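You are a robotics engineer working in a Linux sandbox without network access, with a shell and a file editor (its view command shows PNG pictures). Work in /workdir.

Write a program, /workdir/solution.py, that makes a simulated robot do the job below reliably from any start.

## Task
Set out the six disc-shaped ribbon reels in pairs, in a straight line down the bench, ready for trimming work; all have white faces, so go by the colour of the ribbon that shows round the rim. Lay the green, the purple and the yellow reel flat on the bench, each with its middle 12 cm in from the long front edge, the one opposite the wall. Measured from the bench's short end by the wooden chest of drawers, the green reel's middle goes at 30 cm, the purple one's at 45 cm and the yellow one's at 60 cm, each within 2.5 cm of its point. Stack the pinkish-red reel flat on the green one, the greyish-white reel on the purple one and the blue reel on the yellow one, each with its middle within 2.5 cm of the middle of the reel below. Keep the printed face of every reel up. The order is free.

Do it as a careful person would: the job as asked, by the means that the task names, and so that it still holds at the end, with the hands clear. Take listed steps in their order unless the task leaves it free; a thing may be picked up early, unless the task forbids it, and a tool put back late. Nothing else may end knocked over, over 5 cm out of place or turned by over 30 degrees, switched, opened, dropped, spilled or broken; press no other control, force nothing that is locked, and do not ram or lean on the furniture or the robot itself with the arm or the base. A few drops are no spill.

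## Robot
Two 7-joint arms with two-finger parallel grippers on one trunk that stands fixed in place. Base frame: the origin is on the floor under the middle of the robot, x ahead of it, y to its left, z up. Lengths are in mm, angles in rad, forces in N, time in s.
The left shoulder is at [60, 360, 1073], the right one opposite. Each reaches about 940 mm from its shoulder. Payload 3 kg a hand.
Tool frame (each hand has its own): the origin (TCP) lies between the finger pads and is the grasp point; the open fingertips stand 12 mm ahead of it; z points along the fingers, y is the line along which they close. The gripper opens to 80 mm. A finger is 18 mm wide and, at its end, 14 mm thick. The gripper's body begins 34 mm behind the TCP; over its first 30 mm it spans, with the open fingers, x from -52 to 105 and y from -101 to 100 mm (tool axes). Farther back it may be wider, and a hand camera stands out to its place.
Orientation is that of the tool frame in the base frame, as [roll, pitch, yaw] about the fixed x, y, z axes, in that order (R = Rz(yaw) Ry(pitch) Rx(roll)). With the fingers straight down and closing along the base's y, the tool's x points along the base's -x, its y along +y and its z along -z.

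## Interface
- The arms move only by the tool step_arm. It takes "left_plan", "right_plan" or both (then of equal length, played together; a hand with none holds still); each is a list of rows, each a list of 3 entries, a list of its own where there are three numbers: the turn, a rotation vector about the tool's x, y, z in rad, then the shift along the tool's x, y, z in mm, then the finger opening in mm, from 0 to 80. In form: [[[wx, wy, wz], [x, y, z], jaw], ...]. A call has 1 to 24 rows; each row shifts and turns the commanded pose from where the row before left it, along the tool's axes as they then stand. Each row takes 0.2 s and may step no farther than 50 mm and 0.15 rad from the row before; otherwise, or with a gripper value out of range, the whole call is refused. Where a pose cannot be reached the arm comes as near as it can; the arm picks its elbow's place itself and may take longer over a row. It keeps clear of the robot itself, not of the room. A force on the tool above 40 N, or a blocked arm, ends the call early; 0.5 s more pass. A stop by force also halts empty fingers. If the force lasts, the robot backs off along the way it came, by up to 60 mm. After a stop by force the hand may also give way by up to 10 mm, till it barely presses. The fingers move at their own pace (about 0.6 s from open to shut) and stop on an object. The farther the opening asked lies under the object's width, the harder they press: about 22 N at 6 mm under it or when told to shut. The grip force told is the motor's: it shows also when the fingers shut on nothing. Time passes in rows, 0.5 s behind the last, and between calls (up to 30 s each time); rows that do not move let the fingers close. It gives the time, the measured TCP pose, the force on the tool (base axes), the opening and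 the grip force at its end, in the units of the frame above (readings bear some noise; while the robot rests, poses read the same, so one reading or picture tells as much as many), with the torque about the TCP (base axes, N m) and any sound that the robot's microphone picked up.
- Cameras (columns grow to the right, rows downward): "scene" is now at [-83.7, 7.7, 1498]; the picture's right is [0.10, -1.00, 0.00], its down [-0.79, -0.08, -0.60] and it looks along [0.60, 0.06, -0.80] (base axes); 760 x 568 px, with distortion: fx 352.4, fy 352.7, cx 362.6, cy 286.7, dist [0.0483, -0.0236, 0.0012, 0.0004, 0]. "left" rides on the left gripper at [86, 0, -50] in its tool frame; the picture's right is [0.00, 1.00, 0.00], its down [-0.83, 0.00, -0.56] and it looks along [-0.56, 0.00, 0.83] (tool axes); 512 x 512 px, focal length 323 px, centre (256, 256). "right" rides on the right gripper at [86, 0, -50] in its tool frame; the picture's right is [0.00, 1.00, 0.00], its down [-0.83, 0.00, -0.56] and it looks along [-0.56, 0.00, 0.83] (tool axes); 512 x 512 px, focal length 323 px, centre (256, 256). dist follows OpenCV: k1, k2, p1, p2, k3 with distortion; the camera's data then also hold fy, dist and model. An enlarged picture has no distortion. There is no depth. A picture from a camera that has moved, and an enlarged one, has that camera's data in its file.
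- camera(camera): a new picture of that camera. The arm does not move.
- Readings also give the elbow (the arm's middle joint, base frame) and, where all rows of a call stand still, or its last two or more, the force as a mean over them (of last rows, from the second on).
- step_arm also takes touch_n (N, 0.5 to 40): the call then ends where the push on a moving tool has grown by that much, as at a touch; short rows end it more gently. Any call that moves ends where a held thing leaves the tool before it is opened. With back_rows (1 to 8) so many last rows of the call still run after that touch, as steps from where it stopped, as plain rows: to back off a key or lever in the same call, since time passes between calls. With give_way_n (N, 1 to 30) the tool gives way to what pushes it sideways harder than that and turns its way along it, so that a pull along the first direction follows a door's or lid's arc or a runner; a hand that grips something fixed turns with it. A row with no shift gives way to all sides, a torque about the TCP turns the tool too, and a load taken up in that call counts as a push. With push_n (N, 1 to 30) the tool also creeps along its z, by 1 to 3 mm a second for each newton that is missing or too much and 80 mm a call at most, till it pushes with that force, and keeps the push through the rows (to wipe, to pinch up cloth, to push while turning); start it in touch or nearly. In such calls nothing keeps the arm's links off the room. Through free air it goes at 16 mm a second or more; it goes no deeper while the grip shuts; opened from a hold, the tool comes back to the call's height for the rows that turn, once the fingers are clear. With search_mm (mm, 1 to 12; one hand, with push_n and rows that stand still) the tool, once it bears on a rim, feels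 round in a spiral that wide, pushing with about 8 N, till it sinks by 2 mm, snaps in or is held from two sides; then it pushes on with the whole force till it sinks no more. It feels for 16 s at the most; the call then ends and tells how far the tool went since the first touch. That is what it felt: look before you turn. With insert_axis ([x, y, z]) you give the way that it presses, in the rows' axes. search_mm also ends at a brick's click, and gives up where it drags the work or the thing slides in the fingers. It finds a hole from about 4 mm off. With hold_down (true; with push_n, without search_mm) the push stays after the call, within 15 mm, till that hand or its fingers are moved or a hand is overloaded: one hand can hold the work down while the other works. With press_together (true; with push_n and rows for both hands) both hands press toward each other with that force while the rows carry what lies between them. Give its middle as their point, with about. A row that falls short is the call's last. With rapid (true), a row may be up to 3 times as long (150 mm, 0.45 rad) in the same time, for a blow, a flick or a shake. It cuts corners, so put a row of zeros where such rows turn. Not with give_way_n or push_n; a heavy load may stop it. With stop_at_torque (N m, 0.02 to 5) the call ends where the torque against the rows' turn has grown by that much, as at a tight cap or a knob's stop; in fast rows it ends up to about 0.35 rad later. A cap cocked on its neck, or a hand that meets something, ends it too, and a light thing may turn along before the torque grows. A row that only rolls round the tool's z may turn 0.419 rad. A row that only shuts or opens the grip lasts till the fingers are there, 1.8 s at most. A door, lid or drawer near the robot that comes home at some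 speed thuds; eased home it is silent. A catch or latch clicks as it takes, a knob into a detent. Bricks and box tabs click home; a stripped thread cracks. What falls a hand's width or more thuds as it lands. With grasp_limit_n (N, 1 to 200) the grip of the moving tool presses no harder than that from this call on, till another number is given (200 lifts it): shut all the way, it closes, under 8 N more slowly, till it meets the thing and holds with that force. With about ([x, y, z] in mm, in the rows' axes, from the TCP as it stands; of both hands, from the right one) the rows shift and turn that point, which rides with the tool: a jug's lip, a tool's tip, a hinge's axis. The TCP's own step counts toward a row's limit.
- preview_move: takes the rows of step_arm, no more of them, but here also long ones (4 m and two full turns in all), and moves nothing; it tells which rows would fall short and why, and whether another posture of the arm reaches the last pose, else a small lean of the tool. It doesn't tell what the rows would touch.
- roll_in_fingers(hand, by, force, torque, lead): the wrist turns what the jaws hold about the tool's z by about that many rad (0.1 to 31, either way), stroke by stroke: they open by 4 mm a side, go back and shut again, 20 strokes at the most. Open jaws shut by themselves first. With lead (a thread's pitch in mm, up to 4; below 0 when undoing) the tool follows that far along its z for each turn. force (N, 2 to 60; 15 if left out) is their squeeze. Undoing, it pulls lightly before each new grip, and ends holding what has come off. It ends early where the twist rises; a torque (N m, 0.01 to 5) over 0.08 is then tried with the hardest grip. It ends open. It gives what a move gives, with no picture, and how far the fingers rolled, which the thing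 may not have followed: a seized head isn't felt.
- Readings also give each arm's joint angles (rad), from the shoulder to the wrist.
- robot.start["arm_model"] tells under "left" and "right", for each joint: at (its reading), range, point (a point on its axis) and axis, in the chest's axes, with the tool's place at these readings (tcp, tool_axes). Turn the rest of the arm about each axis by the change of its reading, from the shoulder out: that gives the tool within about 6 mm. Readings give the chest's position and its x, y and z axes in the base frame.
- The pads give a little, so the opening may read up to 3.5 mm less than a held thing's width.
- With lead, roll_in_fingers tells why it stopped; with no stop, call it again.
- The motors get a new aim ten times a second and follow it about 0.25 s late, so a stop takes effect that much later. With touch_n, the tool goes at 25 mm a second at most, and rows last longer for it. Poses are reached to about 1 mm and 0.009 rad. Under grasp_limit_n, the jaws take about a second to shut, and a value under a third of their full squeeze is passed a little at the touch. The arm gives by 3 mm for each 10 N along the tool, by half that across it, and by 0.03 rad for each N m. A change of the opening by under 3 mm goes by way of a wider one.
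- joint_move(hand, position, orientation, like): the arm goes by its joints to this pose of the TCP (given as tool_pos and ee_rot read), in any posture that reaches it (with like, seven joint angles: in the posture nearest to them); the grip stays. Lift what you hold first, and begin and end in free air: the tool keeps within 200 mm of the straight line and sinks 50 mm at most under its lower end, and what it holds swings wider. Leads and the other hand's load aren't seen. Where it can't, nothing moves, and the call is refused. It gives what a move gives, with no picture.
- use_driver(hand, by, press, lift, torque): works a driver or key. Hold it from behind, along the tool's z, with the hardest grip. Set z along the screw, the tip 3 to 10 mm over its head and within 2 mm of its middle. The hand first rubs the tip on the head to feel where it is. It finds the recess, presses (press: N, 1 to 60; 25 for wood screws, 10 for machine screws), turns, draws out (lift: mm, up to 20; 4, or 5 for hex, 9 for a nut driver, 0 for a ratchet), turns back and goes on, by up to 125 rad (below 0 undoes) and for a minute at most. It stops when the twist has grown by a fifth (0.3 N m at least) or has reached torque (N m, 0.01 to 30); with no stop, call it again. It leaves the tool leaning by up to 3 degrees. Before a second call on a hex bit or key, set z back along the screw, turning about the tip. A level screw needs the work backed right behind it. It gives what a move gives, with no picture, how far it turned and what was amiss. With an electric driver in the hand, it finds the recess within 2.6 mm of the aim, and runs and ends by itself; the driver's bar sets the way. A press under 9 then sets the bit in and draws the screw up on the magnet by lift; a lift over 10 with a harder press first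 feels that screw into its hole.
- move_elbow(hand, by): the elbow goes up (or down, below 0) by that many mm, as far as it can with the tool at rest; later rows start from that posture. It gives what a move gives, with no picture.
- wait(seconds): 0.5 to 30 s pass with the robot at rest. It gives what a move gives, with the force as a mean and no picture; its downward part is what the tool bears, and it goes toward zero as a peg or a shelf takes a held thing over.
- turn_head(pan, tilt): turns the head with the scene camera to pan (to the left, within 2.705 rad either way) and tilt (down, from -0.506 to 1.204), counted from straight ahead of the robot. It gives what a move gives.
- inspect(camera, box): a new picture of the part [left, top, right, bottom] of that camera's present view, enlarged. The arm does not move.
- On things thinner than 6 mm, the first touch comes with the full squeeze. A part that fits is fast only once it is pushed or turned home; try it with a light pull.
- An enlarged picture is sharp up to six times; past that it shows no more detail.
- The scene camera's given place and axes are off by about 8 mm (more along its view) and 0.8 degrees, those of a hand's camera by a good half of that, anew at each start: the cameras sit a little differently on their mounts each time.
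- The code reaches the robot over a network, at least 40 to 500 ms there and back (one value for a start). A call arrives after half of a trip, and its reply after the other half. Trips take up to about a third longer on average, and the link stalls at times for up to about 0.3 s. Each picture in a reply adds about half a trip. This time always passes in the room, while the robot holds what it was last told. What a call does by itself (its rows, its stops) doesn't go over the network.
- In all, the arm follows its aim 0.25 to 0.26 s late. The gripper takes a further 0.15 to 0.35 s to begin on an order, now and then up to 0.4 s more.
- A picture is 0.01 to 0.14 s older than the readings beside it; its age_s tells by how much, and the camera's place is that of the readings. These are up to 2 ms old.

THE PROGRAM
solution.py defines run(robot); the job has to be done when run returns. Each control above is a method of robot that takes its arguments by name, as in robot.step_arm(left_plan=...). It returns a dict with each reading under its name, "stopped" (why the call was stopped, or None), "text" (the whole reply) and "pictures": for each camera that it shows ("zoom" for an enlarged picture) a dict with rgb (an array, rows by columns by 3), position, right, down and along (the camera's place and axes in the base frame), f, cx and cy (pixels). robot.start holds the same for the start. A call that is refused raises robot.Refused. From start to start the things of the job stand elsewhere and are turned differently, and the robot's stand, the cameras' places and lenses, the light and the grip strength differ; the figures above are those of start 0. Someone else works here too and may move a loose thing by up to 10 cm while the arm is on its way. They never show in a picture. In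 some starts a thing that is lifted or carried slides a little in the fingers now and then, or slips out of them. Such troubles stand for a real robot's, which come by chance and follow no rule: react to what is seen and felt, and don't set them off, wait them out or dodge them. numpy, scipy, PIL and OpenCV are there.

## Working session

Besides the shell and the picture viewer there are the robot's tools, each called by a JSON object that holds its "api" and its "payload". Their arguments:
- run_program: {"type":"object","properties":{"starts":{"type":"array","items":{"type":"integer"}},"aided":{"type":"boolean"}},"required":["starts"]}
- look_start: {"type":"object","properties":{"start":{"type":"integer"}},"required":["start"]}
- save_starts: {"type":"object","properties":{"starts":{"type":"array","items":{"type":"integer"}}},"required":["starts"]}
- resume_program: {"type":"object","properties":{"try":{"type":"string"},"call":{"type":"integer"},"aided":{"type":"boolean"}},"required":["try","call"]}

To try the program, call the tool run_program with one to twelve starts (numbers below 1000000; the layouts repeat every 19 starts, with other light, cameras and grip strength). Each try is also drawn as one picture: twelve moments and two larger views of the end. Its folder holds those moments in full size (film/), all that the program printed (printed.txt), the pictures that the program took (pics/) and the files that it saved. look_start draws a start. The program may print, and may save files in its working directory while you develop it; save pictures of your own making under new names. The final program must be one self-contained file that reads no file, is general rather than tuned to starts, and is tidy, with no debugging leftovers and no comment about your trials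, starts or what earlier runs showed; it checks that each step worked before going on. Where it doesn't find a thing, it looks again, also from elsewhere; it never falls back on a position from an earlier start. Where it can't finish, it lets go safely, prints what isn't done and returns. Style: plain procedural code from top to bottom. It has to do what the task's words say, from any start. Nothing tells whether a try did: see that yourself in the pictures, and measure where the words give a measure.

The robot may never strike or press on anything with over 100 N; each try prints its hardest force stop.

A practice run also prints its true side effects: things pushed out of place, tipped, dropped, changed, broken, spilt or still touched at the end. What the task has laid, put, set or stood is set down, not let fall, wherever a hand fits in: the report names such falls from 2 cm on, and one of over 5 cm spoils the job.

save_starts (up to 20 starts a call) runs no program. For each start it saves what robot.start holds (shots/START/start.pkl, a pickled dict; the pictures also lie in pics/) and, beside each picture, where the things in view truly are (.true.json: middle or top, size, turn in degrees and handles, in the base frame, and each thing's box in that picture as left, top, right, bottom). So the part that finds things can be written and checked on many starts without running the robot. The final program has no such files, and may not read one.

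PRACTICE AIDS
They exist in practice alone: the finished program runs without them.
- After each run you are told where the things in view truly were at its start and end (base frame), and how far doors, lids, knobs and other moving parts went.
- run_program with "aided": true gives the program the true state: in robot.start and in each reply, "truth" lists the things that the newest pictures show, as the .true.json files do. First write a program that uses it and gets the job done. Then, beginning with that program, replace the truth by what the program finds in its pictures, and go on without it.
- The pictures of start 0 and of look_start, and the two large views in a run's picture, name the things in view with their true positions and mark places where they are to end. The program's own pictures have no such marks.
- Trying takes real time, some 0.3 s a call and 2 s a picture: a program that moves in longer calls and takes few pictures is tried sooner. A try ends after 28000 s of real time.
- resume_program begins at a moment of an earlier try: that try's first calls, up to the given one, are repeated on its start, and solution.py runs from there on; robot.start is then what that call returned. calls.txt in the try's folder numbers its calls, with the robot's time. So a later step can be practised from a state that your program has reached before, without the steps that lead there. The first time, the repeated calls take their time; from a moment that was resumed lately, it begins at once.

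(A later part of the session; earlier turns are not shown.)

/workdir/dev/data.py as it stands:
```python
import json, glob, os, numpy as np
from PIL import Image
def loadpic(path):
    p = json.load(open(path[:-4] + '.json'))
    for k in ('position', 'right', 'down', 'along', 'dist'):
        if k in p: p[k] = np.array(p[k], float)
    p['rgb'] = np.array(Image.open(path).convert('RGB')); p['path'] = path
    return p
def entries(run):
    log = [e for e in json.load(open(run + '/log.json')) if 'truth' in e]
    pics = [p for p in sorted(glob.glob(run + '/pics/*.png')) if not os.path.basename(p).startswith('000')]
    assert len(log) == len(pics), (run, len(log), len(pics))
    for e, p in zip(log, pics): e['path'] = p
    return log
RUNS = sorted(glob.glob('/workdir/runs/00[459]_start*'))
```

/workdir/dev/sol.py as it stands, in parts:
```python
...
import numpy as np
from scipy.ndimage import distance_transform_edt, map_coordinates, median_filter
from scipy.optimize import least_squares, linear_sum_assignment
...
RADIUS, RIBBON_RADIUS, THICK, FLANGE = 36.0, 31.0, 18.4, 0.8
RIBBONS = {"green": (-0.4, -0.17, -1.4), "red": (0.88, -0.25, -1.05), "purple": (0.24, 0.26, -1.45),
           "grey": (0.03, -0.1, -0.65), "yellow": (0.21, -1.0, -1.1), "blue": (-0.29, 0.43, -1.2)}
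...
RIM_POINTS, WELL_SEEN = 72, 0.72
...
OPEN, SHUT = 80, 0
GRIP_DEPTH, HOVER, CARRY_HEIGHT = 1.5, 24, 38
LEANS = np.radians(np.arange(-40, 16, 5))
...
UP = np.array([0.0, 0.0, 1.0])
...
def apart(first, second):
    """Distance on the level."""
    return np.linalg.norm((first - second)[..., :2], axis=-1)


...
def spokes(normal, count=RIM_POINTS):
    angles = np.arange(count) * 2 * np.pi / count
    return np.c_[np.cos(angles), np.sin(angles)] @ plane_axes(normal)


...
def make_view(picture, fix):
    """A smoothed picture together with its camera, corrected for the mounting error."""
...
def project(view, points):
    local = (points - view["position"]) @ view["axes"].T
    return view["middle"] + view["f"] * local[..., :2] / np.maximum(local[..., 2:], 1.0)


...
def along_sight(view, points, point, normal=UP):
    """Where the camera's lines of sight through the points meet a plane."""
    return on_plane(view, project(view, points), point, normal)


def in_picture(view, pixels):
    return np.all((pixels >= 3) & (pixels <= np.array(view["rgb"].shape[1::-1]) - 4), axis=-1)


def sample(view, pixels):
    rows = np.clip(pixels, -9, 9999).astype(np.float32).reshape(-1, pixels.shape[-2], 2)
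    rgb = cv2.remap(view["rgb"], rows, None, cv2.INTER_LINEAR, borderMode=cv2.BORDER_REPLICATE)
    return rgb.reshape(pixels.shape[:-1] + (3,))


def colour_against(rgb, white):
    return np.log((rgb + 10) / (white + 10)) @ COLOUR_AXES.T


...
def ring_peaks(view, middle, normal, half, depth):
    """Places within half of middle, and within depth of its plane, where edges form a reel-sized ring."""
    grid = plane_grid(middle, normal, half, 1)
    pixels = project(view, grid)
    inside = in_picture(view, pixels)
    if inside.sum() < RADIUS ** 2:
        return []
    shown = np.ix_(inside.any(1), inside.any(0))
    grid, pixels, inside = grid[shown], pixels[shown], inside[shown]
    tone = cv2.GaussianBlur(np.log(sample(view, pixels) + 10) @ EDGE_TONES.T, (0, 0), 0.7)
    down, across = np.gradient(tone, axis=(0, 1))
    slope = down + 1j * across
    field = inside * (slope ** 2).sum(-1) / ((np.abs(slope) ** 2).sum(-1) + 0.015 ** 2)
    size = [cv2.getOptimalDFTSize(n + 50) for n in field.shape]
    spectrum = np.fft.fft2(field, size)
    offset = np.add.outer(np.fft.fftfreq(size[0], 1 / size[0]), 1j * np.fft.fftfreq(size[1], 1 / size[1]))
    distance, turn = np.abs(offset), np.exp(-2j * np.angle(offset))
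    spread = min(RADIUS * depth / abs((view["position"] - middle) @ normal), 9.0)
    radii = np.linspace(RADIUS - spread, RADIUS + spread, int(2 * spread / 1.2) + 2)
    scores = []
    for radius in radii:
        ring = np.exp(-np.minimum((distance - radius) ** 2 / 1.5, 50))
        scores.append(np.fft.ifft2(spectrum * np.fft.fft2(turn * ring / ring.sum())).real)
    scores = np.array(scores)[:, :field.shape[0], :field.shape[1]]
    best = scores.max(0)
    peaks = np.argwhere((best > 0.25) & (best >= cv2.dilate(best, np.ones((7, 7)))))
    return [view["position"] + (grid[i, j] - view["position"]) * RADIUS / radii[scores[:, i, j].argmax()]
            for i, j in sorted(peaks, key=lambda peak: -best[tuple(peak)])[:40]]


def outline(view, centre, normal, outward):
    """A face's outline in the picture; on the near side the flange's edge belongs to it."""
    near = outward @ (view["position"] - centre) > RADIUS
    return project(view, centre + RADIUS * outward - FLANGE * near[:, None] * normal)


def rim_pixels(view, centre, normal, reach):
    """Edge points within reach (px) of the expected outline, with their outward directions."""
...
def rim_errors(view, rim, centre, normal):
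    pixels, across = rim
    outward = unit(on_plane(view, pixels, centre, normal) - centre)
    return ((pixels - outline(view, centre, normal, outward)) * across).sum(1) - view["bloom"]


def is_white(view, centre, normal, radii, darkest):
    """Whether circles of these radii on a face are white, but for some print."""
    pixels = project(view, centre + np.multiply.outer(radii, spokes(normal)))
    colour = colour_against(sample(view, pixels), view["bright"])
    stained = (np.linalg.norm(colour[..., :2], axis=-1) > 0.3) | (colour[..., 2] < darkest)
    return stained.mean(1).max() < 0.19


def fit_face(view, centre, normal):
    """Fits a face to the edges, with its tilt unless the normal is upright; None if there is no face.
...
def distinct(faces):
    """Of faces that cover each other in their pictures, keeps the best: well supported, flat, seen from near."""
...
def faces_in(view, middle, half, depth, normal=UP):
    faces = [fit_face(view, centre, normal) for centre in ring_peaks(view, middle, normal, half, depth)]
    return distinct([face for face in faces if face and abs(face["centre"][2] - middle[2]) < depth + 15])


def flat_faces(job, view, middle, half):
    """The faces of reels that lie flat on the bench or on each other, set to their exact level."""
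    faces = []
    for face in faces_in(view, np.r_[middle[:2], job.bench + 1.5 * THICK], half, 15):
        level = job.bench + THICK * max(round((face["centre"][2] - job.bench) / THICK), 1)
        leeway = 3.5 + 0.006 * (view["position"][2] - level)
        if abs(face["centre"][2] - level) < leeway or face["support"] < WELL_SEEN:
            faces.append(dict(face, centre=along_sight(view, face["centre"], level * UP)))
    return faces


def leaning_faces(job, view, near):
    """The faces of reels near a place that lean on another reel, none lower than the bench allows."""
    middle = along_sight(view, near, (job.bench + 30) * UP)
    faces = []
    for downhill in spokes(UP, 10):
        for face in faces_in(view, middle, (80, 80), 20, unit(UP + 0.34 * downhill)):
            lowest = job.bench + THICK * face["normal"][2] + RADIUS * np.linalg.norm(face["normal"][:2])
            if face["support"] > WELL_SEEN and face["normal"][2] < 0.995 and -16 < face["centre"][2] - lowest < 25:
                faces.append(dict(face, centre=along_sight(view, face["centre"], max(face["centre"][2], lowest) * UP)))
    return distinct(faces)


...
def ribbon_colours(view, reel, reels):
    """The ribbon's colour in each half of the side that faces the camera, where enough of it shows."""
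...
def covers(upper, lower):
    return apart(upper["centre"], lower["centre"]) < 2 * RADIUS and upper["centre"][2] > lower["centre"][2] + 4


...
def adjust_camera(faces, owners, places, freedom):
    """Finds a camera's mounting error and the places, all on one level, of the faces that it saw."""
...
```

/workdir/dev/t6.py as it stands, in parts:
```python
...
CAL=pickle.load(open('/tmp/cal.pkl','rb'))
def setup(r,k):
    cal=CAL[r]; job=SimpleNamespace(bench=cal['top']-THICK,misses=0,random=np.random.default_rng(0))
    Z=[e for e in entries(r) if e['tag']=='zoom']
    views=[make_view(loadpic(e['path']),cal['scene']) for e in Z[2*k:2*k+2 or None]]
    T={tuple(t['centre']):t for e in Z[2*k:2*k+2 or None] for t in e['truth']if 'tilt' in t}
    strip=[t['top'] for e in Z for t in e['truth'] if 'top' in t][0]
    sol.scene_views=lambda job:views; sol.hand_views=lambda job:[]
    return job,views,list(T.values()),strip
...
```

```bash
cd /workdir && cat runs/010_start4/log.txt | cut -c1-230 | head -80; ls runs/010_start4/pics | grep png | tr '\n' ' '
```

```text
    40 calibrate_hand left [[679.8, 249.2, 796.8], [688.8, 394.2, 796.8], [797.7, 362.1, 796.8], [810.9, 200.1, 796.8]] [5s]
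    68 calibrate_hand right [[670.2, -362.8, 797.8]] 
    68 calibrate True bench 778.6 [15s]
    68 survey purple[679.7, 249.0, 797.0] green[670.2, -362.7, 797.0] grey[688.9, 394.4, 797.0] red[811.0, 19.8, 797.0] yellow[810.9, 200.1, 797.0] blue[797.7, 362.3, 797.0] 
    68 measure_bench True [590.0, -500.0, 778.6] 
    68 survey purple[679.8, 249.0, 797.0] green[670.2, -362.7, 797.0] grey[688.9, 394.4, 797.0] red[811.0, 19.8, 797.0] yellow[810.9, 200.1, 797.0] blue[797.7, 362.3, 797.0] 
    68 next_plan right green[670.2, -362.7, 797.0] -> [710.0, -200.0, 797.0] cost 0 lean 0 yaw -0 14 
    91 look_closely None[670.6, -363.0, 797.0] 
    96 look_closely None[670.8, -363.1, 797.0] 
   100 pick_up True w 70.4 z 794.5 
   100 plan_route [[670.8, -363.1, 833.5], [690.4, -281.5, 833.5], [710.0, -200.0, 833.5]] 
   110 lower_to_touch 795.9 w 70.4 
   118 survey purple[679.8, 248.9, 797.0] green[710.7, -202.2, 797.0] grey[688.9, 394.3, 797.0] red[811.2, 19.7, 797.0] yellow[810.9, 199.9, 797.0] blue[797.7, 362.2, 797.0] 
   118 next_plan right red[811.2, 19.7, 797.0] -> [710.7, -202.2, 815.4] cost 87 lean 35 yaw 167 144 
   135 look_closely NONE 
   135 pick_up False w 80.3 z 854.5 
   150 survey purple[679.8, 248.9, 797.0] green[710.7, -202.3, 797.0] grey[689.0, 394.4, 797.0] red[811.1, 19.7, 797.0] yellow[810.9, 200.0, 797.0] blue[797.9, 362.4, 797.0] 
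   150 next_plan left red[811.1, 19.7, 797.0] -> [710.7, -202.3, 815.4] cost 93 lean 35 yaw -184 -211 
   168 look_closely None[811.9, 20.1, 797.0] 
   172 look_closely None[811.6, 20.0, 797.0] 
   176 pick_up True w 71.0 z 796.0 
   176 plan_route [[811.6, 20.0, 833.5], [761.2, -91.1, 833.5], [710.7, -202.3, 833.5]] 
   186 lower_to_touch 816.1 w 70.6 
   199 survey purple[679.8, 249.0, 797.0] red[712.1, -202.5, 815.4] grey[688.9, 394.4, 797.0] yellow[810.9, 200.0, 797.0] blue[797.7, 362.3, 797.0] green[712.1, -202.5, 797.0] 
   199 next_plan left purple[679.8, 249.0, 797.0] -> [710.0, -50.0, 797.0] cost 0 lean 0 yaw -10 -32 
   214 look_closely None[679.5, 249.3, 797.0] 
   220 look_closely None[679.2, 249.3, 797.0] 
   224 pick_up True w 70.2 z 795.6 
   224 plan_route [[679.2, 249.3, 833.5], [686.9, 174.5, 833.5], [710.0, -50.0, 833.5]] 
   236 lower_to_touch 797.1 w 70.2 
   246 survey purple[709.7, -49.9, 797.0] red[712.1, -202.4, 815.4] grey[688.9, 394.4, 797.0] yellow[810.9, 200.1, 797.0] blue[797.7, 362.3, 797.0] green[712.1, -202.4, 797.0] 
   246 next_plan left grey[688.9, 394.4, 797.0] -> [709.7, -49.9, 815.4] cost 28 lean 0 yaw 3 -32 
   261 look_closely None[688.8, 394.3, 797.0] 
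   268 look_closely None[688.3, 394.1, 797.0] 
   272 pick_up True w 70.8 z 796.6 
   272 plan_route [[688.3, 394.1, 833.5], [699.0, 172.1, 833.5], [709.7, -49.9, 833.5]] 
   284 lower_to_touch 816.9 w 70.8 
   293 survey grey[711.0, -51.6, 815.4] red[712.1, -202.4, 815.4] yellow[810.9, 200.1, 797.0] blue[797.7, 362.3, 797.0] purple[711.0, -51.6, 797.0] green[712.1, -202.4, 797.0] 
   293 next_plan left yellow[810.9, 200.1, 797.0] -> [710.0, 100.0, 797.0] cost 0 lean 0 yaw -12 -22 
   307 look_closely None[810.7, 200.3, 797.0] 
   312 look_closely None[810.4, 200.4, 797.0] 
   316 pick_up True w 69.9 z 795.1 
   316 plan_route [[810.4, 200.4, 833.5], [785.3, 175.3, 833.5], [710.0, 100.0, 833.5]] 
   322 move STOP stopped in row 7 (left hand): the held thing left the tool; the commanded pose is now the  
   331 survey grey[711.1, -51.6, 815.4] red[712.2, -202.4, 815.4] yellow[748.7, 138.5, 797.0] blue[797.7, 362.3, 797.0] purple[711.1, -51.6, 797.0] green[712.2, -202.4, 797.0] 
   331 next_plan left yellow[748.7, 138.5, 797.0] -> [710.0, 100.0, 797.0] cost 0 lean nan yaw -18 -22 
   344 look_closely None[748.3, 138.9, 797.0] 
   351 look_closely None[748.2, 139.0, 797.0] 
   355 pick_up True w 70.1 z 794.8 
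   355 plan_route [[748.2, 139.0, 833.5], [719.5, 109.7, 833.5], [710.0, 100.0, 833.5]] 
   363 lower_to_touch 796.5 w 70.1 
   372 survey grey[711.0, -51.6, 815.4] yellow[709.4, 99.1, 797.0] red[712.1, -202.4, 815.4] blue[797.7, 362.3, 797.0] purple[711.0, -51.6, 797.0] green[712.1, -202.4, 797.0] 
   372 next_plan left blue[797.7, 362.3, 797.0] -> [709.4, 99.1, 815.4] cost 28 lean 0 yaw 0 -22 
   385 look_closely None[797.6, 362.2, 797.0] 
   389 look_closely None[797.6, 362.0, 797.0] 
   394 pick_up True w 70.2 z 795.0 
   394 plan_route [[797.6, 362.0, 833.5], [775.5, 296.3, 833.5], [709.4, 99.1, 833.5]] 
   405 lower_to_touch 815.0 w 70.2 
   414 survey grey[711.0, -51.6, 815.4] blue[708.5, 100.4, 815.4] red[712.1, -202.4, 815.4] purple[711.0, -51.6, 797.0] yellow[708.5, 100.4, 797.0] green[712.1, -202.4, 797.0] 
000_left.png 000_right.png 000_scene.png 005_scene.png 006_zoom.png 007_zoom.png 008_zoom.png 011_left.png 013_left.png 016_left.png 018_left.png 021_left.png 023_left.png 027_right.png 030_right.png 033_right.png 035_right.png 038_right.png 040_right.png 043_zoom.png 044_zoom.png 045_zoom.png 046_zoom.png 047_zoom.png 048_zoom.png 050_zoom.png 051_zoom.png 052_zoom.png 053_zoom.png 054_zoom.png 055_zoom.png 060_right.png 063_right.png 079_zoom.png 080_zoom.png 081_zoom.png 087_right.png 094_zoom.png 095_zoom.png 096_zoom.png 102_left.png 106_left.png 121_zoom.png 122_zoom.png 123_zoom.png 127_left.png 132_left.png 147_zoom.png 148_zoom.png 149_zoom.png 153_left.png 158_left.png 172_zoom.png 173_zoom.png 174_zoom.png 177_left.png 181_left.png 192_zoom.png 193_zoom.png 194_zoom.png 197_left.png 203_left.png 216_zoom.png 217_zoom.png 218_zoom.png 221_left.png 225_left.png 239_zoom.png 240_zoom.png 241_zoom.png 
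```

```bash
cd /workdir/dev && cat > d1.py <<'EOF'
import sys
from data import *; from sol import *
import sol
def hand_fix(run, hand, near):
    pics=sorted(glob.glob(run+f'/pics/*_{hand}.png'))[1:7]
    faces=[];owners=[];places=[]
    for p in pics:
        faces+=[f for f in faces_in(make_view(loadpic(p),np.zeros(7)),near,(230,230),30) if f['support']>0.8]
    for face in faces:
        if all(apart(face["centre"], place) > 35 for place in places):
            places.append(np.r_[face["centre"][:2], np.median([other["centre"][2] for other in faces])])
        owners.append(apart(np.array(places), face["centre"]).argmin())
    return adjust_camera(faces, owners, np.array(places), 50)
if __name__=='__main__':
    run='/workdir/runs/010_start4'
    fix,pl,fits=hand_fix(run,'right',np.array([670,-363,797.]))
    print(fix.round(4),pl,fits)
    v=make_view(loadpic(run+'/pics/087_right.png'),fix)
    c=np.array([811.2,19.7,797])
    print(v['bright'])
    for p in ring_peaks(v,np.r_[c[:2],778.6+27.6],UP,(110,110),15)[:5]:
        print(p.round(1), is_white(v,p,UP,(14,22,28),-1.3))
        px=project(v,p+np.multiply.outer((14,22,28),spokes(UP)))
        col=colour_against(sample(v,px),v['bright']); print(np.median(col,axis=(0,1)), np.linalg.norm(col[...,:2],axis=-1).round(2)[1])
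        f=fit_face(v,p,UP); print(f and (f['centre'],f['support']))
EOF
OMP_NUM_THREADS=1 python d1.py
```

```text
[-4.0571e+00 -5.3840e-01 -2.5647e+00  4.0000e-03  1.1100e-02 -1.4000e-03
 -1.6270e-01] [[ 670.19667994 -362.75128259  797.77149831]] [ True  True  True  True  True  True]
[229.57085 221.05537 197.2494 ]
[810.6  20.8 804. ] True
[ 0.01826555  0.01566912 -0.42538911] [0.04 0.04 0.04 0.04 0.03 0.03 0.03 0.03 0.03 0.04 0.03 0.03 0.03 0.03
 0.03 0.03 0.02 0.02 0.03 0.04 0.05 0.05 0.05 0.05 0.05 0.04 0.05 0.04
 0.04 0.04 0.04 0.04 0.04 0.04 0.04 0.04 0.04 0.05 0.05 0.05 0.05 0.04
 0.05 0.05 0.05 0.05 0.06 0.08 0.07 0.06 0.04 0.02 0.02 0.03 0.03 0.03
 0.03 0.03 0.04 0.04 0.04 0.04 0.04 0.03 0.05 0.04 0.04 0.04 0.04 0.04
 0.04 0.04]
None
[754.8 -55.7 789.4] False
[-0.00599295  0.04272954 -0.97222139] [0.1  0.11 0.12 0.13 0.13 0.07 0.02 0.03 0.04 0.09 0.05 0.01 0.08 0.11
 0.1  0.14 0.17 0.17 0.16 0.17 0.17 0.17 0.16 0.17 0.17 0.18 0.17 0.18
 0.17 0.17 0.18 0.19 0.2  0.2  0.19 0.2  0.2  0.01 0.02 0.02 0.03 0.03
 0.05 0.09 0.12 0.13 0.14 0.14 0.14 0.16 0.17 0.17 0.17 0.17 0.16 0.12
 0.1  0.14 0.15 0.16 0.15 0.15 0.09 0.08 0.16 0.17 0.16 0.16 0.16 0.14
 0.09 0.1 ]
None
[773.4 -35.5 808.3] False
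[ 0.03293896 -0.12256956 -0.91263615] [0.05 0.02 0.13 0.15 0.14 0.13 0.13 0.13 0.14 0.14 0.13 0.13 0.14 0.15
 0.14 0.15 0.14 0.14 0.13 0.14 0.14 0.14 0.13 0.15 0.15 0.14 0.14 0.14
 0.15 0.17 0.16 0.16 0.16 0.16 0.15 0.16 0.17 0.18 0.19 0.19 0.19 0.1
 0.02 0.02 0.05 0.09 0.12 0.13 0.14 0.14 0.14 0.14 0.17 0.18 0.18 0.18
 0.17 0.17 0.17 0.17 0.16 0.16 0.15 0.11 0.07 0.08 0.07 0.06 0.06 0.06
 0.06 0.06]
None
[766.3 -32.4 799.5] False
[ 0.03345072 -0.12441631 -0.9132347 ] [0.11 0.14 0.14 0.13 0.13 0.14 0.14 0.14 0.14 0.14 0.13 0.15 0.15 0.14
 0.14 0.14 0.13 0.13 0.12 0.13 0.13 0.14 0.14 0.14 0.14 0.14 0.14 0.13
 0.14 0.15 0.14 0.17 0.17 0.16 0.17 0.18 0.17 0.15 0.16 0.17 0.18 0.19
 0.19 0.2  0.17 0.01 0.02 0.05 0.1  0.12 0.13 0.14 0.13 0.14 0.14 0.13
 0.12 0.11 0.12 0.12 0.11 0.11 0.11 0.1  0.12 0.12 0.1  0.09 0.07 0.04
 0.06 0.02]
None
[837.6  17.  789.4] True
[ 0.00666472  0.03585732 -0.14824434] [0.05 0.05 0.05 0.05 0.04 0.04 0.04 0.04 0.04 0.04 0.03 0.03 0.04 0.05
 0.06 0.06 0.05 0.04 0.04 0.04 0.04 0.04 0.03 0.04 0.03 0.04 0.03 0.03
 0.04 0.03 0.04 0.04 0.04 0.04 0.04 0.03 0.04 0.04 0.04 0.04 0.04 0.04
 0.03 0.04 0.04 0.04 0.04 0.04 0.04 0.04 0.04 0.04 0.04 0.04 0.02 0.02
 0.01 0.01 0.   0.01 0.   0.   0.   0.   0.   0.01 0.01 0.01 0.01 0.02
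 0.03 0.04]
None
```

```bash
cd /workdir/dev && cat > d2.py <<'EOF'
from d1 import *
run='/workdir/runs/010_start4'
fix,pl,fits=hand_fix(run,'right',np.array([670,-363,797.]))
pic=loadpic(run+'/pics/087_right.png')
v=make_view(pic,fix)
c=np.array([811.2,19.7,797])
print(v['position'])
p=ring_peaks(v,np.r_[c[:2],778.6+27.6],UP,(110,110),15)[0]
grain=max(0.7,0.4*v['f']/np.linalg.norm(p-v['position'])); print(grain)
im=cv2.resize(pic['rgb'],None,fx=2,fy=2,interpolation=cv2.INTER_CUBIC)
def draw(px,col):
    for q in px: cv2.circle(im,tuple(np.round(2*q+0.5).astype(int).tolist()),1,col,-1)
draw(outline(v,p,UP,spokes(UP)),(255,0,0)); draw(outline(v,c,UP,spokes(UP)),(0,255,0))
pose=p
for reach in (5,3.5,2.5):
    rim=rim_pixels(v,pose,UP,reach*grain)
    pose=least_squares(lambda pose: rim_errors(v, rim, pose,UP), pose, loss="cauchy", f_scale=0.25 * reach * grain, x_scale="jac", max_nfev=8).x
    print(len(rim[0]),pose,(np.abs(rim_errors(v,rim,pose,UP))<grain).sum())
draw(rim[0],(0,0,255))
Image.fromarray(im).save('/tmp/v.png')
f=fit_face(v,c,UP); print(f and (f['centre'],f['support']))
EOF
OMP_NUM_THREADS=1 python d2.py
```

```text
[853.00980897  14.53269582 947.77923314]
0.8601343829381364
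70 [811.53325806  20.72000156 805.33359471] 30
68 [811.62208518  20.79063769 805.40832008] 30
59 [811.92830168  20.92354224 806.07181774] 34
(array([811.17978399,  19.66315349, 797.37689118]), np.float64(0.9444444444444444))
```

View /tmp/v.png

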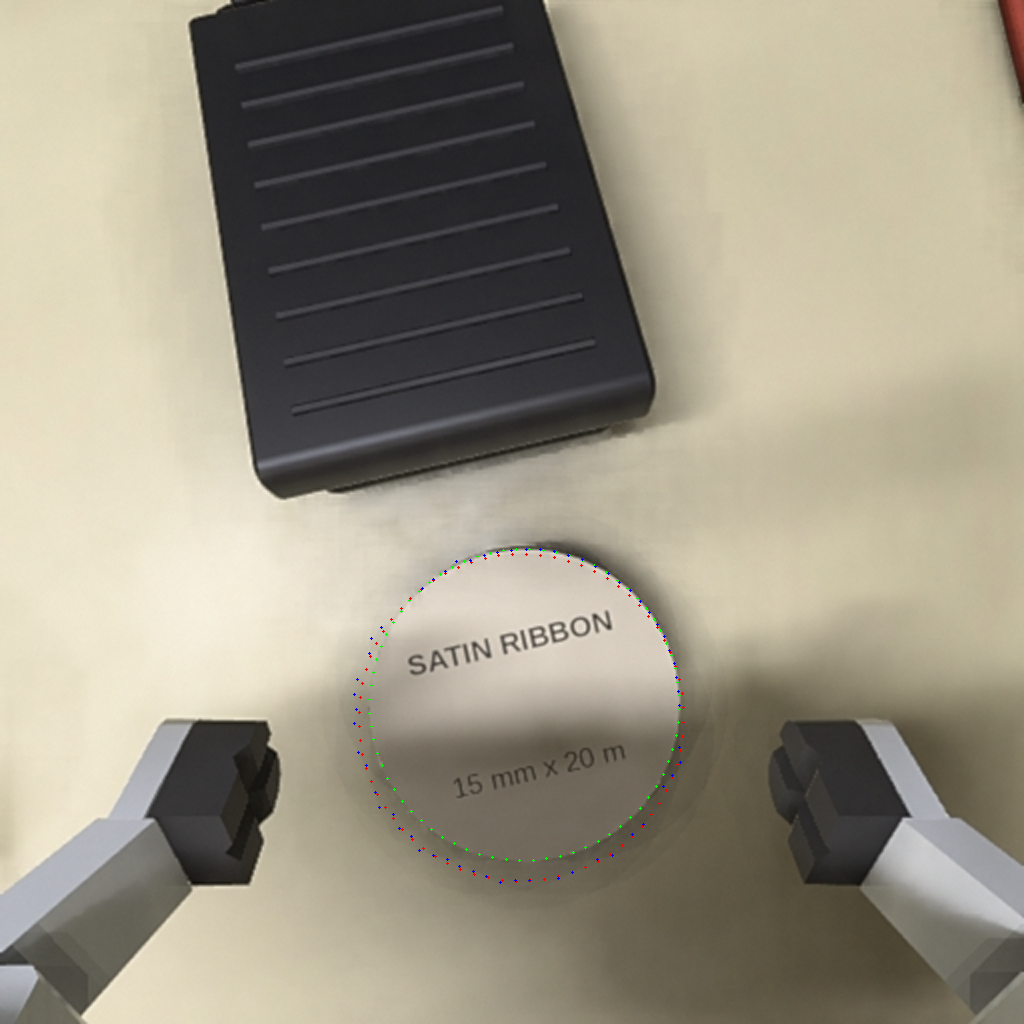

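```bash
cd /workdir/dev && python - <<'EOF'
s=open('sol.py').read()
old=s[s.index("    best = scores.max(0)\n"):s.index("def outline(")]
new='''    peaks = np.argwhere((scores > 0.25) & (scores >= maximum_filter(scores, (3, 7, 7))))
    return [view["position"] + (grid[i, j] - view["position"]) * RADIUS / radii[k]
            for k, i, j in sorted(peaks, key=lambda peak: -scores[tuple(peak)])[:60]]


'''
s=s.replace(old,new)
s=s.replace("from scipy.ndimage import distance_transform_edt, map_coordinates, median_filter","from scipy.ndimage import distance_transform_edt, map_coordinates, maximum_filter, median_filter")
open('sol.py','w').write(s)
EOF
cat > d3.py <<'EOF'
from d1 import *
run='/workdir/runs/010_start4'
fix,pl,fits=hand_fix(run,'right',np.array([670,-363,797.]))
v=make_view(loadpic(run+'/pics/087_right.png'),fix)
c=np.array([811.2,19.7,797])
for p in ring_peaks(v,np.r_[c[:2],778.6+27.6],UP,(110,110),15)[:8]:
    f=fit_face(v,p,UP); print(p.round(1),f and (f['centre'].round(1),f['support']))
EOF
OMP_NUM_THREADS=1 python d3.py
```

```text
[810.6  20.8 804. ] None
[754.8 -55.7 789.4] None
[773.4 -35.5 808.3] None
[776.3 -31.4 819.8] None
[766.3 -32.4 799.5] None
[773.8 -45.6 812.3] None
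[837.6  17.  789.4] None
[774.5 -21.5 819.8] None
```

```bash
cd /workdir/dev && python - <<'EOF'
s=open('sol.py').read()
old=s[s.index("    peaks = np.argwhere((scores > 0.25)"):s.index("def outline(")]
new='''    best = scores.max(0)
    peaks = np.argwhere((best > 0.25) & (best >= cv2.dilate(best, np.ones((7, 7)))))
    return [view["position"] + (grid[i, j] - view["position"]) * RADIUS / radii[scores[:, i, j].argmax()]
            for i, j in sorted(peaks, key=lambda peak: -best[tuple(peak)])[:40]]


'''
s=s.replace(old,new)
s=s.replace("map_coordinates, maximum_filter, median_filter","map_coordinates, median_filter")
open('sol.py','w').write(s)
EOF
cat > d3.py <<'EOF'
from d1 import *
run='/workdir/runs/010_start4'
fix,pl,fits=hand_fix(run,'right',np.array([670,-363,797.]))
v=make_view(loadpic(run+'/pics/087_right.png'),fix)
c=np.array([811.2,19.7,797])
for depth in (2,4):
  for p in ring_peaks(v,np.r_[c[:2],797],UP,(110,110),depth)[:5]:
    f=fit_face(v,p,UP); print(depth,p.round(1),f and (f['centre'].round(1),f['support']))
EOF
OMP_NUM_THREADS=1 python d3.py; python - <<'EOF'
import sys; sys.path.insert(0,'/workdir/dev')
from data import *
import collections
for r in RUNS: print(r[-11:], collections.Counter((e['tag'],e['path'].split('_')[-1]) for e in entries(r)))
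EOF
cat collect.py | head -120
```

```text
2 [810.6  19.8 795. ] (array([811.2,  19.7, 797.4]), np.float64(0.9444444444444444))
2 [801.9  21.6 799. ] None
2 [757.9 -54.2 795. ] None
2 [765.4 -32.7 799. ] None
2 [766.3 -39.6 799. ] None
4 [811.2  19.7 797. ] (array([811.2,  19.7, 797.4]), np.float64(0.9444444444444444))
4 [756.6 -55.1 792.9] None
4 [767.5 -38.9 800.9] None
4 [765.2 -33.3 797. ] None
4 [838.8  16.8 792.9] None
/004_start1 Counter({('zoom', 'zoom.png'): 22, ('look_left', 'left.png'): 7, ('cal_left', 'left.png'): 6, ('cal_right', 'right.png'): 6, ('look_right', 'right.png'): 2, ('scene', 'scene.png'): 1})
/004_start2 Counter({('zoom', 'zoom.png'): 18, ('cal_left', 'left.png'): 6, ('cal_right', 'right.png'): 6, ('look_left', 'left.png'): 4, ('look_right', 'right.png'): 3, ('scene', 'scene.png'): 1})
/004_start7 Counter({('zoom', 'zoom.png'): 18, ('cal_left', 'left.png'): 6, ('cal_right', 'right.png'): 6, ('look_left', 'left.png'): 5, ('look_right', 'right.png'): 3, ('scene', 'scene.png'): 1})
005_start12 Counter({('zoom', 'zoom.png'): 18, ('cal_left', 'left.png'): 6, ('cal_right', 'right.png'): 6, ('look_left', 'left.png'): 6, ('near_left', 'left.png'): 6, ('look_right', 'right.png'): 3, ('near_right', 'right.png'): 3, ('lean_right', 'right.png'): 2, ('scene', 'scene.png'): 1})
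005_start16 Counter({('zoom', 'zoom.png'): 18, ('look_left', 'left.png'): 8, ('near_left', 'left.png'): 7, ('cal_left', 'left.png'): 6, ('cal_right', 'right.png'): 6, ('look_right', 'right.png'): 2, ('near_right', 'right.png'): 2, ('scene', 'scene.png'): 1, ('lean_right', 'right.png'): 1, ('lean_left', 'left.png'): 1})
/005_start3 Counter({('zoom', 'zoom.png'): 20, ('look_left', 'left.png'): 8, ('near_left', 'left.png'): 8, ('cal_left', 'left.png'): 6, ('cal_right', 'right.png'): 6, ('look_right', 'right.png'): 2, ('near_right', 'right.png'): 2, ('lean_left', 'left.png'): 2, ('scene', 'scene.png'): 1})
/005_start5 Counter({('zoom', 'zoom.png'): 18, ('look_left', 'left.png'): 7, ('near_left', 'left.png'): 7, ('cal_left', 'left.png'): 6, ('cal_right', 'right.png'): 6, ('look_right', 'right.png'): 3, ('near_right', 'right.png'): 2, ('scene', 'scene.png'): 1, ('lean_right', 'right.png'): 1, ('lean_left', 'left.png'): 1})
/005_start8 Counter({('zoom', 'zoom.png'): 20, ('look_left', 'left.png'): 7, ('near_left', 'left.png'): 7, ('cal_left', 'left.png'): 6, ('cal_right', 'right.png'): 6, ('look_right', 'right.png'): 3, ('near_right', 'right.png'): 3, ('scene', 'scene.png'): 1, ('lean_right', 'right.png'): 1, ('lean_left', 'left.png'): 1})
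/005_start9 Counter({('zoom', 'zoom.png'): 20, ('look_left', 'left.png'): 8, ('near_left', 'left.png'): 8, ('cal_left', 'left.png'): 6, ('cal_right', 'right.png'): 6, ('look_right', 'right.png'): 2, ('near_right', 'right.png'): 2, ('scene', 'scene.png'): 1, ('lean_right', 'right.png'): 1})
009_start31 Counter({('zoom', 'zoom.png'): 18, ('cal_left', 'left.png'): 6, ('cal_right', 'right.png'): 6, ('look_left', 'left.png'): 6, ('near_left', 'left.png'): 6, ('look_right', 'right.png'): 3, ('near_right', 'right.png'): 3, ('scene', 'scene.png'): 1, ('lean_right', 'right.png'): 1})
009_start44 Counter({('zoom', 'zoom.png'): 18, ('look_left', 'left.png'): 7, ('near_left', 'left.png'): 7, ('cal_left', 'left.png'): 6, ('cal_right', 'right.png'): 6, ('look_right', 'right.png'): 2, ('near_right', 'right.png'): 2, ('scene', 'scene.png'): 1, ('lean_right', 'right.png'): 1, ('lean_left', 'left.png'): 1})
009_start47 Counter({('zoom', 'zoom.png'): 28, ('look_left', 'left.png'): 14, ('near_left', 'left.png'): 13, ('cal_left', 'left.png'): 6, ('cal_right', 'right.png'): 6, ('look_right', 'right.png'): 2, ('near_right', 'right.png'): 2, ('scene', 'scene.png'): 1, ('lean_left', 'left.png'): 1})
009_start50 Counter({('zoom', 'zoom.png'): 18, ('cal_left', 'left.png'): 6, ('cal_right', 'right.png'): 6, ('look_left', 'left.png'): 6, ('near_left', 'left.png'): 6, ('look_right', 'right.png'): 4, ('near_right', 'right.png'): 4, ('lean_right', 'right.png'): 2, ('scene', 'scene.png'): 1})
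009_start59 Counter({('zoom', 'zoom.png'): 18, ('cal_left', 'left.png'): 6, ('cal_right', 'right.png'): 6, ('look_left', 'left.png'): 6, ('near_left', 'left.png'): 6, ('look_right', 'right.png'): 4, ('near_right', 'right.png'): 3, ('scene', 'scene.png'): 1, ('lean_right', 'right.png'): 1, ('lean_left', 'left.png'): 1})
import json
from types import SimpleNamespace
import numpy as np
from scipy.spatial.transform import Rotation

SIDE = {"left": 1, "right": -1}
UP = np.array([0., 0, 1])
def shoulder(hand): return np.array([60., 360 * SIDE[hand], 1073])
def bearing(hand, p):
    d = np.asarray(p)[:2] - shoulder(hand)[:2]; return np.arctan2(d[1], d[0])
def tool_axes(yaw, pitch):
    return Rotation.from_euler("ZY", [yaw, -pitch]).as_matrix() @ np.diag([-1., 1, -1])
def measured(w, hand):
    return np.array(w.reply[hand + "_tool_pos"], float), Rotation.from_euler("xyz", w.reply[hand + "_ee_rot"]).as_matrix()
def yaw_of(hand, p, R):
    mid = bearing(hand, p) - SIDE[hand] * np.pi / 4
    return mid + (np.arctan2(-R[0, 1], R[1, 1]) - mid + np.pi) % (2 * np.pi) - np.pi
def move(w, hand, pos, yaw, pitch, jaw=80, step=45, settle=0, **opt):
    p0, R0 = w.aim[hand]; pos = np.array(pos, float)
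    yaw0 = yaw_of(hand, p0, R0)
    tilt0 = Rotation.from_euler("z", -yaw0).as_matrix() @ R0
    tw = Rotation.from_matrix(tilt0.T @ tool_axes(0, pitch)).as_rotvec()
    n = max(np.linalg.norm(pos - p0) / step, (abs(yaw - yaw0) + np.linalg.norm(tw)) / 0.14)
    sh = np.r_[0.5, np.ones(int(np.ceil(n))), 0.4] if n > 1 else np.ones(1)
    rows = []; p, R = p0, R0
    for t in np.cumsum(sh) / sh.sum():
        q = p0 + t * (pos - p0)
        Q = Rotation.from_euler("z", yaw0 + t * (yaw - yaw0)).as_matrix() @ tilt0 @ Rotation.from_rotvec(t * tw).as_matrix()
        rows.append([Rotation.from_matrix(R.T @ Q).as_rotvec().tolist(), (R.T @ (q - p)).tolist(), jaw]); p, R = q, Q
    rows += [[[0, 0, 0], [0, 0, 0], jaw]] * settle
    for i in range(0, len(rows), 24):
        w.reply = w.robot.step_arm(**{hand + "_plan": rows[i:i + 24]}, **opt)
        if w.reply["stopped"]:
            w.aim[hand] = measured(w, hand); return w.reply["stopped"]
    w.aim[hand] = (p, R)
    e = measured(w, hand)[0] - p
    if np.linalg.norm(e) > 4: w.log.append(dict(tag='err', e=e.tolist(), p=p.tolist(), hand=hand, text=w.reply['text']))
def slack(hand, p, R):
    P = p - 207 * R[:, 2] - shoulder(hand); a = P @ R[:, 2]
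    return 719 - np.hypot(np.linalg.norm(P - a * R[:, 2]) - 88, a)
def project(pic, P):
    d = P - pic['position']; z = d @ pic['along']
    return np.stack([d @ pic['right'] / z * pic['f'] + pic['cx'], d @ pic['down'] / z * pic['f'] + pic['cy']], -1)
def things(r): return r['truth']['things'] if isinstance(r['truth'], dict) else r['truth']
def keep(w, tag, r):
    w.log.append(dict(tag=tag, t=w.reply['t'], truth=[t for t in things(r) if t['name'] in ('ribbon reel', 'bench front strip')]))
    return [np.array(t['centre']) for t in things(r) if t['name'] == 'ribbon reel']
def park(w, hand):
    p, R = w.aim[hand]
    if p[2] < 940:
        b = bearing(hand, p); yaw = yaw_of(hand, p, R)
        move(w, hand, [p[0] - 80 * np.cos(b), p[1] - 80 * np.sin(b), 960], yaw, np.arcsin(R[:2, 2] @ [np.cos(yaw), np.sin(yaw)]))
    move(w, hand, [380, 600 * SIDE[hand], 1020], 0, 0)
def survey(w):
    out = []
    for y0, y1 in ((-620, -10), (-110, 500)):
        P = np.array([[x, y, 780.] for x in (490, 1000) for y in (y0, y1)]); uv = project(w.scene, P)
        r = w.robot.inspect(camera='scene', box=[int(v) for v in (*uv.min(0), *uv.max(0))])
        for c in keep(w, 'zoom', r):
            if all(np.linalg.norm(c - o) > 5 for o in out): out.append(c)
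    return out
def carry(w, c, dest):
    best = None
    for hand in SIDE:
        for lean in (0, 10, 15, 20, 25, 30, 35, 40):
            flip = lean > 15
            pitch = np.radians(-lean if flip else lean)
            y0, y1 = (bearing(hand, p) - flip * SIDE[hand] * np.pi for p in (c, dest))
            s = min(slack(hand, c + 7 * UP, tool_axes(y0, pitch)), slack(hand, dest + 7 * UP, tool_axes(y1, pitch)))
            cost = lean + 3 * max(0, 25 - s)
            if s > 5 and (best is None or cost < best[0]): best = (cost, hand, y0, y1, pitch, s)
    cost, hand, y0, y1, pitch, s = best
    R = tool_axes(y0, pitch); b = bearing(hand, c); out = np.array([np.cos(b), np.sin(b), 0])
    move(w, hand, c + 7 * UP - 60 * R[:, 2] - 90 * out + 90 * UP, y0, pitch)
    for i in range(3):
        move(w, hand, c + 7 * UP - 60 * R[:, 2], y0, pitch, step=30, settle=2)
        seen = keep(w, 'look_' + hand, w.robot.camera(camera=hand))
        n = min(seen, key=lambda s: np.linalg.norm(s - c)); d = np.linalg.norm(n - c); c = n
        if d < 10: break
        w.log.append(dict(tag='moved', d=d, b=n.tolist()))
    g = c + 7 * UP
    move(w, hand, g + 24 * UP, y0, pitch, step=15, settle=1)
    seen = keep(w, 'near_' + hand, w.robot.camera(camera=hand))
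    n = min(seen, key=lambda s: np.linalg.norm(s - c))
    if np.linalg.norm(n - c) > 3:
        w.log.append(dict(tag='moved', a=c.tolist(), b=n.tolist()))
        move(w, hand, c + 7 * UP - 60 * R[:, 2], y0, pitch); return carry(w, n, dest)
    e = measured(w, hand)[0] - w.aim[hand][0]
    st = move(w, hand, g - 0.7 * e, y0, pitch, touch_n=4)
    e2 = measured(w, hand)[0] - g
    move(w, hand, w.aim[hand][0], y0, pitch, jaw=0)
    wd = w.reply[hand + '_gripper_width']
    st2 = move(w, hand, [g[0], g[1], 828], y0, pitch, jaw=0, step=15)
    st2 = st2 or move(w, hand, [dest[0], dest[1], 828], y1, pitch, jaw=0, step=25)
    st3 = None if st2 else move(w, hand, dest + 2 * UP, y1, pitch, jaw=0, touch_n=3)
    w.log.append(dict(tag='carry', hand=hand, pitch=round(np.degrees(pitch)), slack=round(s), e=e.round(1).tolist(), e2=e2.round(1).tolist(), st=st, wd=wd, st2=st2, st3=bool(st3), z=w.reply[hand + '_tool_pos'][2], q=w.reply[hand + '_joint angles']))
    p, R = w.aim[hand]; yaw = yaw_of(hand, p, R)
    move(w, hand, p, yaw, pitch)
    move(w, hand, p + 45 * UP, yaw, pitch, step=15)
    park(w, hand)
def run(robot):
    w = SimpleNamespace(robot=robot, reply=robot.start, log=[])
    w.aim = {h: measured(w, h) for h in SIDE}
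    strip = [t for t in things(robot.start) if 'strip' in t['name']][0]['top']
    try:
        for h in SIDE: park(w, h)
        robot.turn_head(pan=0, tilt=0.72)
        r = robot.camera(camera='scene'); keep(w, 'scene', r); w.scene = r['pictures']['scene']
        reels = survey(w)
        for hand in SIDE:
            c = min(reels, key=lambda c: np.linalg.norm(c - shoulder(hand))) + 9 * UP
            for dy, pitch, rel in ((0, 0, (-90, 0, 220)), (0.9, 0, (0, 0, 120)), (-0.9, 0, (0, 0, 120)), (0, 0, (-30, 80, 130)), (0, 0, (-30, -80, 130)), (0, 0.3, (20, 0, 90))):
                yaw = bearing(hand, c) + dy
                move(w, hand, c - tool_axes(yaw, pitch) @ rel, yaw, pitch, settle=2)
                keep(w, 'cal_' + hand, robot.camera(camera=hand))
            park(w, hand)
        reels = sorted(survey(w), key=lambda c: c[1])
        if reels[0][0] > reels[1][0]: reels[:2] = reels[1::-1]
        four = sorted(reels[2:], key=lambda c: c[0])
        order = reels[:2] + sorted(four[:2], key=lambda c: c[1]) + sorted(four[2:], key=lambda c: c[1])
```

```bash
cd /workdir/dev && python - <<'EOF'
s=open('sol.py').read()
old=s[s.index("def flat_faces("):s.index("def leaning_faces(")]
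new='''def flat_faces(job, view, middle, half):
    """The faces of reels that lie flat on the bench or on each other, set to their exact level."""
    faces = []
    for level in job.bench + THICK * np.arange(1, 4):
        leeway = 3.5 + 0.006 * (view["position"][2] - level)
        for face in faces_in(view, np.r_[middle[:2], level], half, 4):
            if abs(face["centre"][2] - level) < (leeway if face["support"] > WELL_SEEN else THICK / 2):
                faces.append(dict(face, centre=along_sight(view, face["centre"], level * UP)))
    return distinct(faces)


'''
open('/tmp/old_flat.py','w').write(old.replace('def flat_faces','def old_flat'))
s=s.replace(old,new).replace("GRIP_DEPTH, HOVER, CARRY_HEIGHT = 1.5,","GRIP_DEPTH, HOVER, CARRY_HEIGHT = 1.0,")
open('sol.py','w').write(s)
EOF
cat > t10.py <<'EOF'
from t6 import *
exec(open('/tmp/old_flat.py').read())
def three(r):
    cal=CAL[r]; job=SimpleNamespace(bench=cal['top']-THICK); out=[]
    for e in entries(r):
        if e['tag'][:4] in('look','near','lean'):
            hand=e['tag'].split('_')[1]; v=make_view(loadpic(e['path']),cal[hand])
            T=[t for t in e['truth'] if 'tilt' in t]
            T=[t for t in T if t['tilt']==0 and not any(apart(np.array(o['centre']),np.array(t['centre']))<72 and o['centre'][2]>t['centre'][2]+4 for o in T)]
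            T=[np.array(t['centre'])+9*UP for t in T]
            T=[c for c in T if in_picture(v,project(v,c+36*spokes(UP))).all() and np.linalg.norm(c-v['position'])<230]
            if not T: continue
            c=min(T,key=lambda c:np.linalg.norm(c-v['position'])); row=[]
            for fn in (old_flat,flat_faces):
                t0=time.time(); F=fn(job,v,c,(110,110)); F=[f for f in F if np.linalg.norm(f['centre']-c)<25]
                row+= [np.linalg.norm(F[0]['centre']-c),F[0]['support'],time.time()-t0] if F else [99,0,time.time()-t0]
            if max(row[0],row[3])>3.5 or min(row[1],row[4])<0.72: print(e['path'][14:],e['tag'],np.round(row,2),flush=True)
            out.append(row)
    return out
if __name__=='__main__':
    R=np.array(sum(Pool(2).map(three,RUNS,1),[])); print(len(R),np.median(R,0).round(2),(R[:,[0,3]]>5).sum(0))
EOF
time OMP_NUM_THREADS=1 python t10.py
```

```text
239 [1.13 0.99 0.21 1.14 0.99 0.43] [0 0]
real	1m30.308s
user	2m44.665s
sys	0m3.582s
```

```bash
cd /workdir/dev && cat > t11.py <<'EOF'
from t6 import *
def four(r):
    n=len([e for e in entries(r) if e['tag']=='zoom'])//2; out=[]
    for k in range(2,n):
        job,views,T,strip=setup(r,k)
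        R=[dict(centre=np.array(t['centre'])+9*UP,normal=UP,tilt=t['tilt']) for t in T]
        for x in R:
            x['centre'][2]+=job.bench+THICK-798
            ups=[o for o in R if covers(o,x) and not o['tilt'] and apart(o['centre'],x['centre'])<11]
            if not ups: continue
            def best(x,R):
                readings=[ribbon_colours(v,x,R) for v in views]; h=max(map(len,readings))
                if not h: return np.full(6,9.)
                return np.min([[np.linalg.norm((np.array(c)-RIBBONS[nm])*[1,1,0.3],axis=1).max() for nm in RIBBONS] for c in readings if len(c)==h],axis=0)
            m=best(x,R); i=m.argmin()
            out.append((list(RIBBONS)[i],m[i],apart(ups[0]['centre'],x['centre'])))
    print(r[-8:],' '.join(f"{a[0]}:{b:.2f}({c:.0f})" for a,b,c in out),flush=True)
if __name__=='__main__': Pool(2).map(four,RUNS,1)
EOF
time OMP_NUM_THREADS=1 python t11.py
```

```text
4_start2 g:0.08(1) g:0.08(1) g:0.09(1) p:0.15(4) g:0.08(1) p:0.17(4) g:0.08(1) p:0.19(4) y:0.06(1)
4_start1 g:0.08(2) g:0.09(2) g:0.09(2) g:0.09(2) p:0.11(4) g:0.08(2) p:0.11(4) g:0.08(2) p:0.11(4) g:0.08(2) p:0.11(4) g:0.09(2) p:0.11(4)
4_start7 g:0.08(0) g:0.08(0) g:0.08(0) g:0.08(0) p:0.06(3) g:0.08(0) p:0.06(3) g:0.08(0) p:0.06(3) y:0.10(1)
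_start12 g:0.10(3) g:0.10(3) g:0.10(3) p:0.11(3) g:0.10(3) p:0.12(3) g:0.11(3) p:0.11(3) y:0.10(2)
_start16 g:0.08(4) g:0.08(4) g:0.08(4) p:0.07(1) g:0.08(4) p:0.07(1) g:0.09(4) p:0.07(1) y:0.11(2)
5_start3 g:0.11(3) g:0.11(3) g:0.12(3) g:0.10(3) p:0.07(3) g:0.12(3) p:0.08(3) g:0.12(3) p:0.08(3) y:0.09(1)
5_start5 g:0.12(3) g:0.11(3) g:0.12(3) p:0.08(9) g:0.12(3) p:0.08(9) g:0.12(3) p:0.08(9) y:0.12(4)
5_start8 g:0.08(2) g:0.08(2) g:0.08(2) p:0.08(0) g:0.08(2) p:0.08(0) g:0.08(2) p:0.07(0) g:0.08(2) p:0.06(0) y:0.13(1)
5_start9 g:0.08(4) g:0.08(4) g:0.08(4) g:0.09(4) p:0.03(4) g:0.09(4) p:0.04(4) g:0.09(4) p:0.03(4) y:0.08(3)
_start31 g:0.06(4) g:0.06(4) g:0.06(4) p:0.10(2) g:0.06(4) p:0.10(2) g:0.06(4) p:0.11(2) y:0.07(1)
_start44 g:0.09(2) g:0.08(2) g:0.08(2) p:0.06(3) g:0.08(2) p:0.07(3) g:0.08(2) p:0.07(3) y:0.14(3)
_start50 g:0.21(3) g:0.23(3) g:0.23(3) p:0.21(1) g:0.20(3) p:0.21(1) g:0.22(3) p:0.21(1) y:0.18(2)
_start47 g:0.08(1) g:0.08(1) g:0.07(1) g:0.08(1) g:0.08(1) g:0.08(1) g:0.07(1) g:0.06(1) g:0.07(1) g:0.08(1)
_start59 g:0.09(1) g:0.10(1) g:0.09(1) p:0.08(2) g:0.09(1) p:0.07(2) g:0.09(1) p:0.08(2) y:0.13(1)
real	0m5.256s
user	0m7.504s
sys	0m1.288s
```

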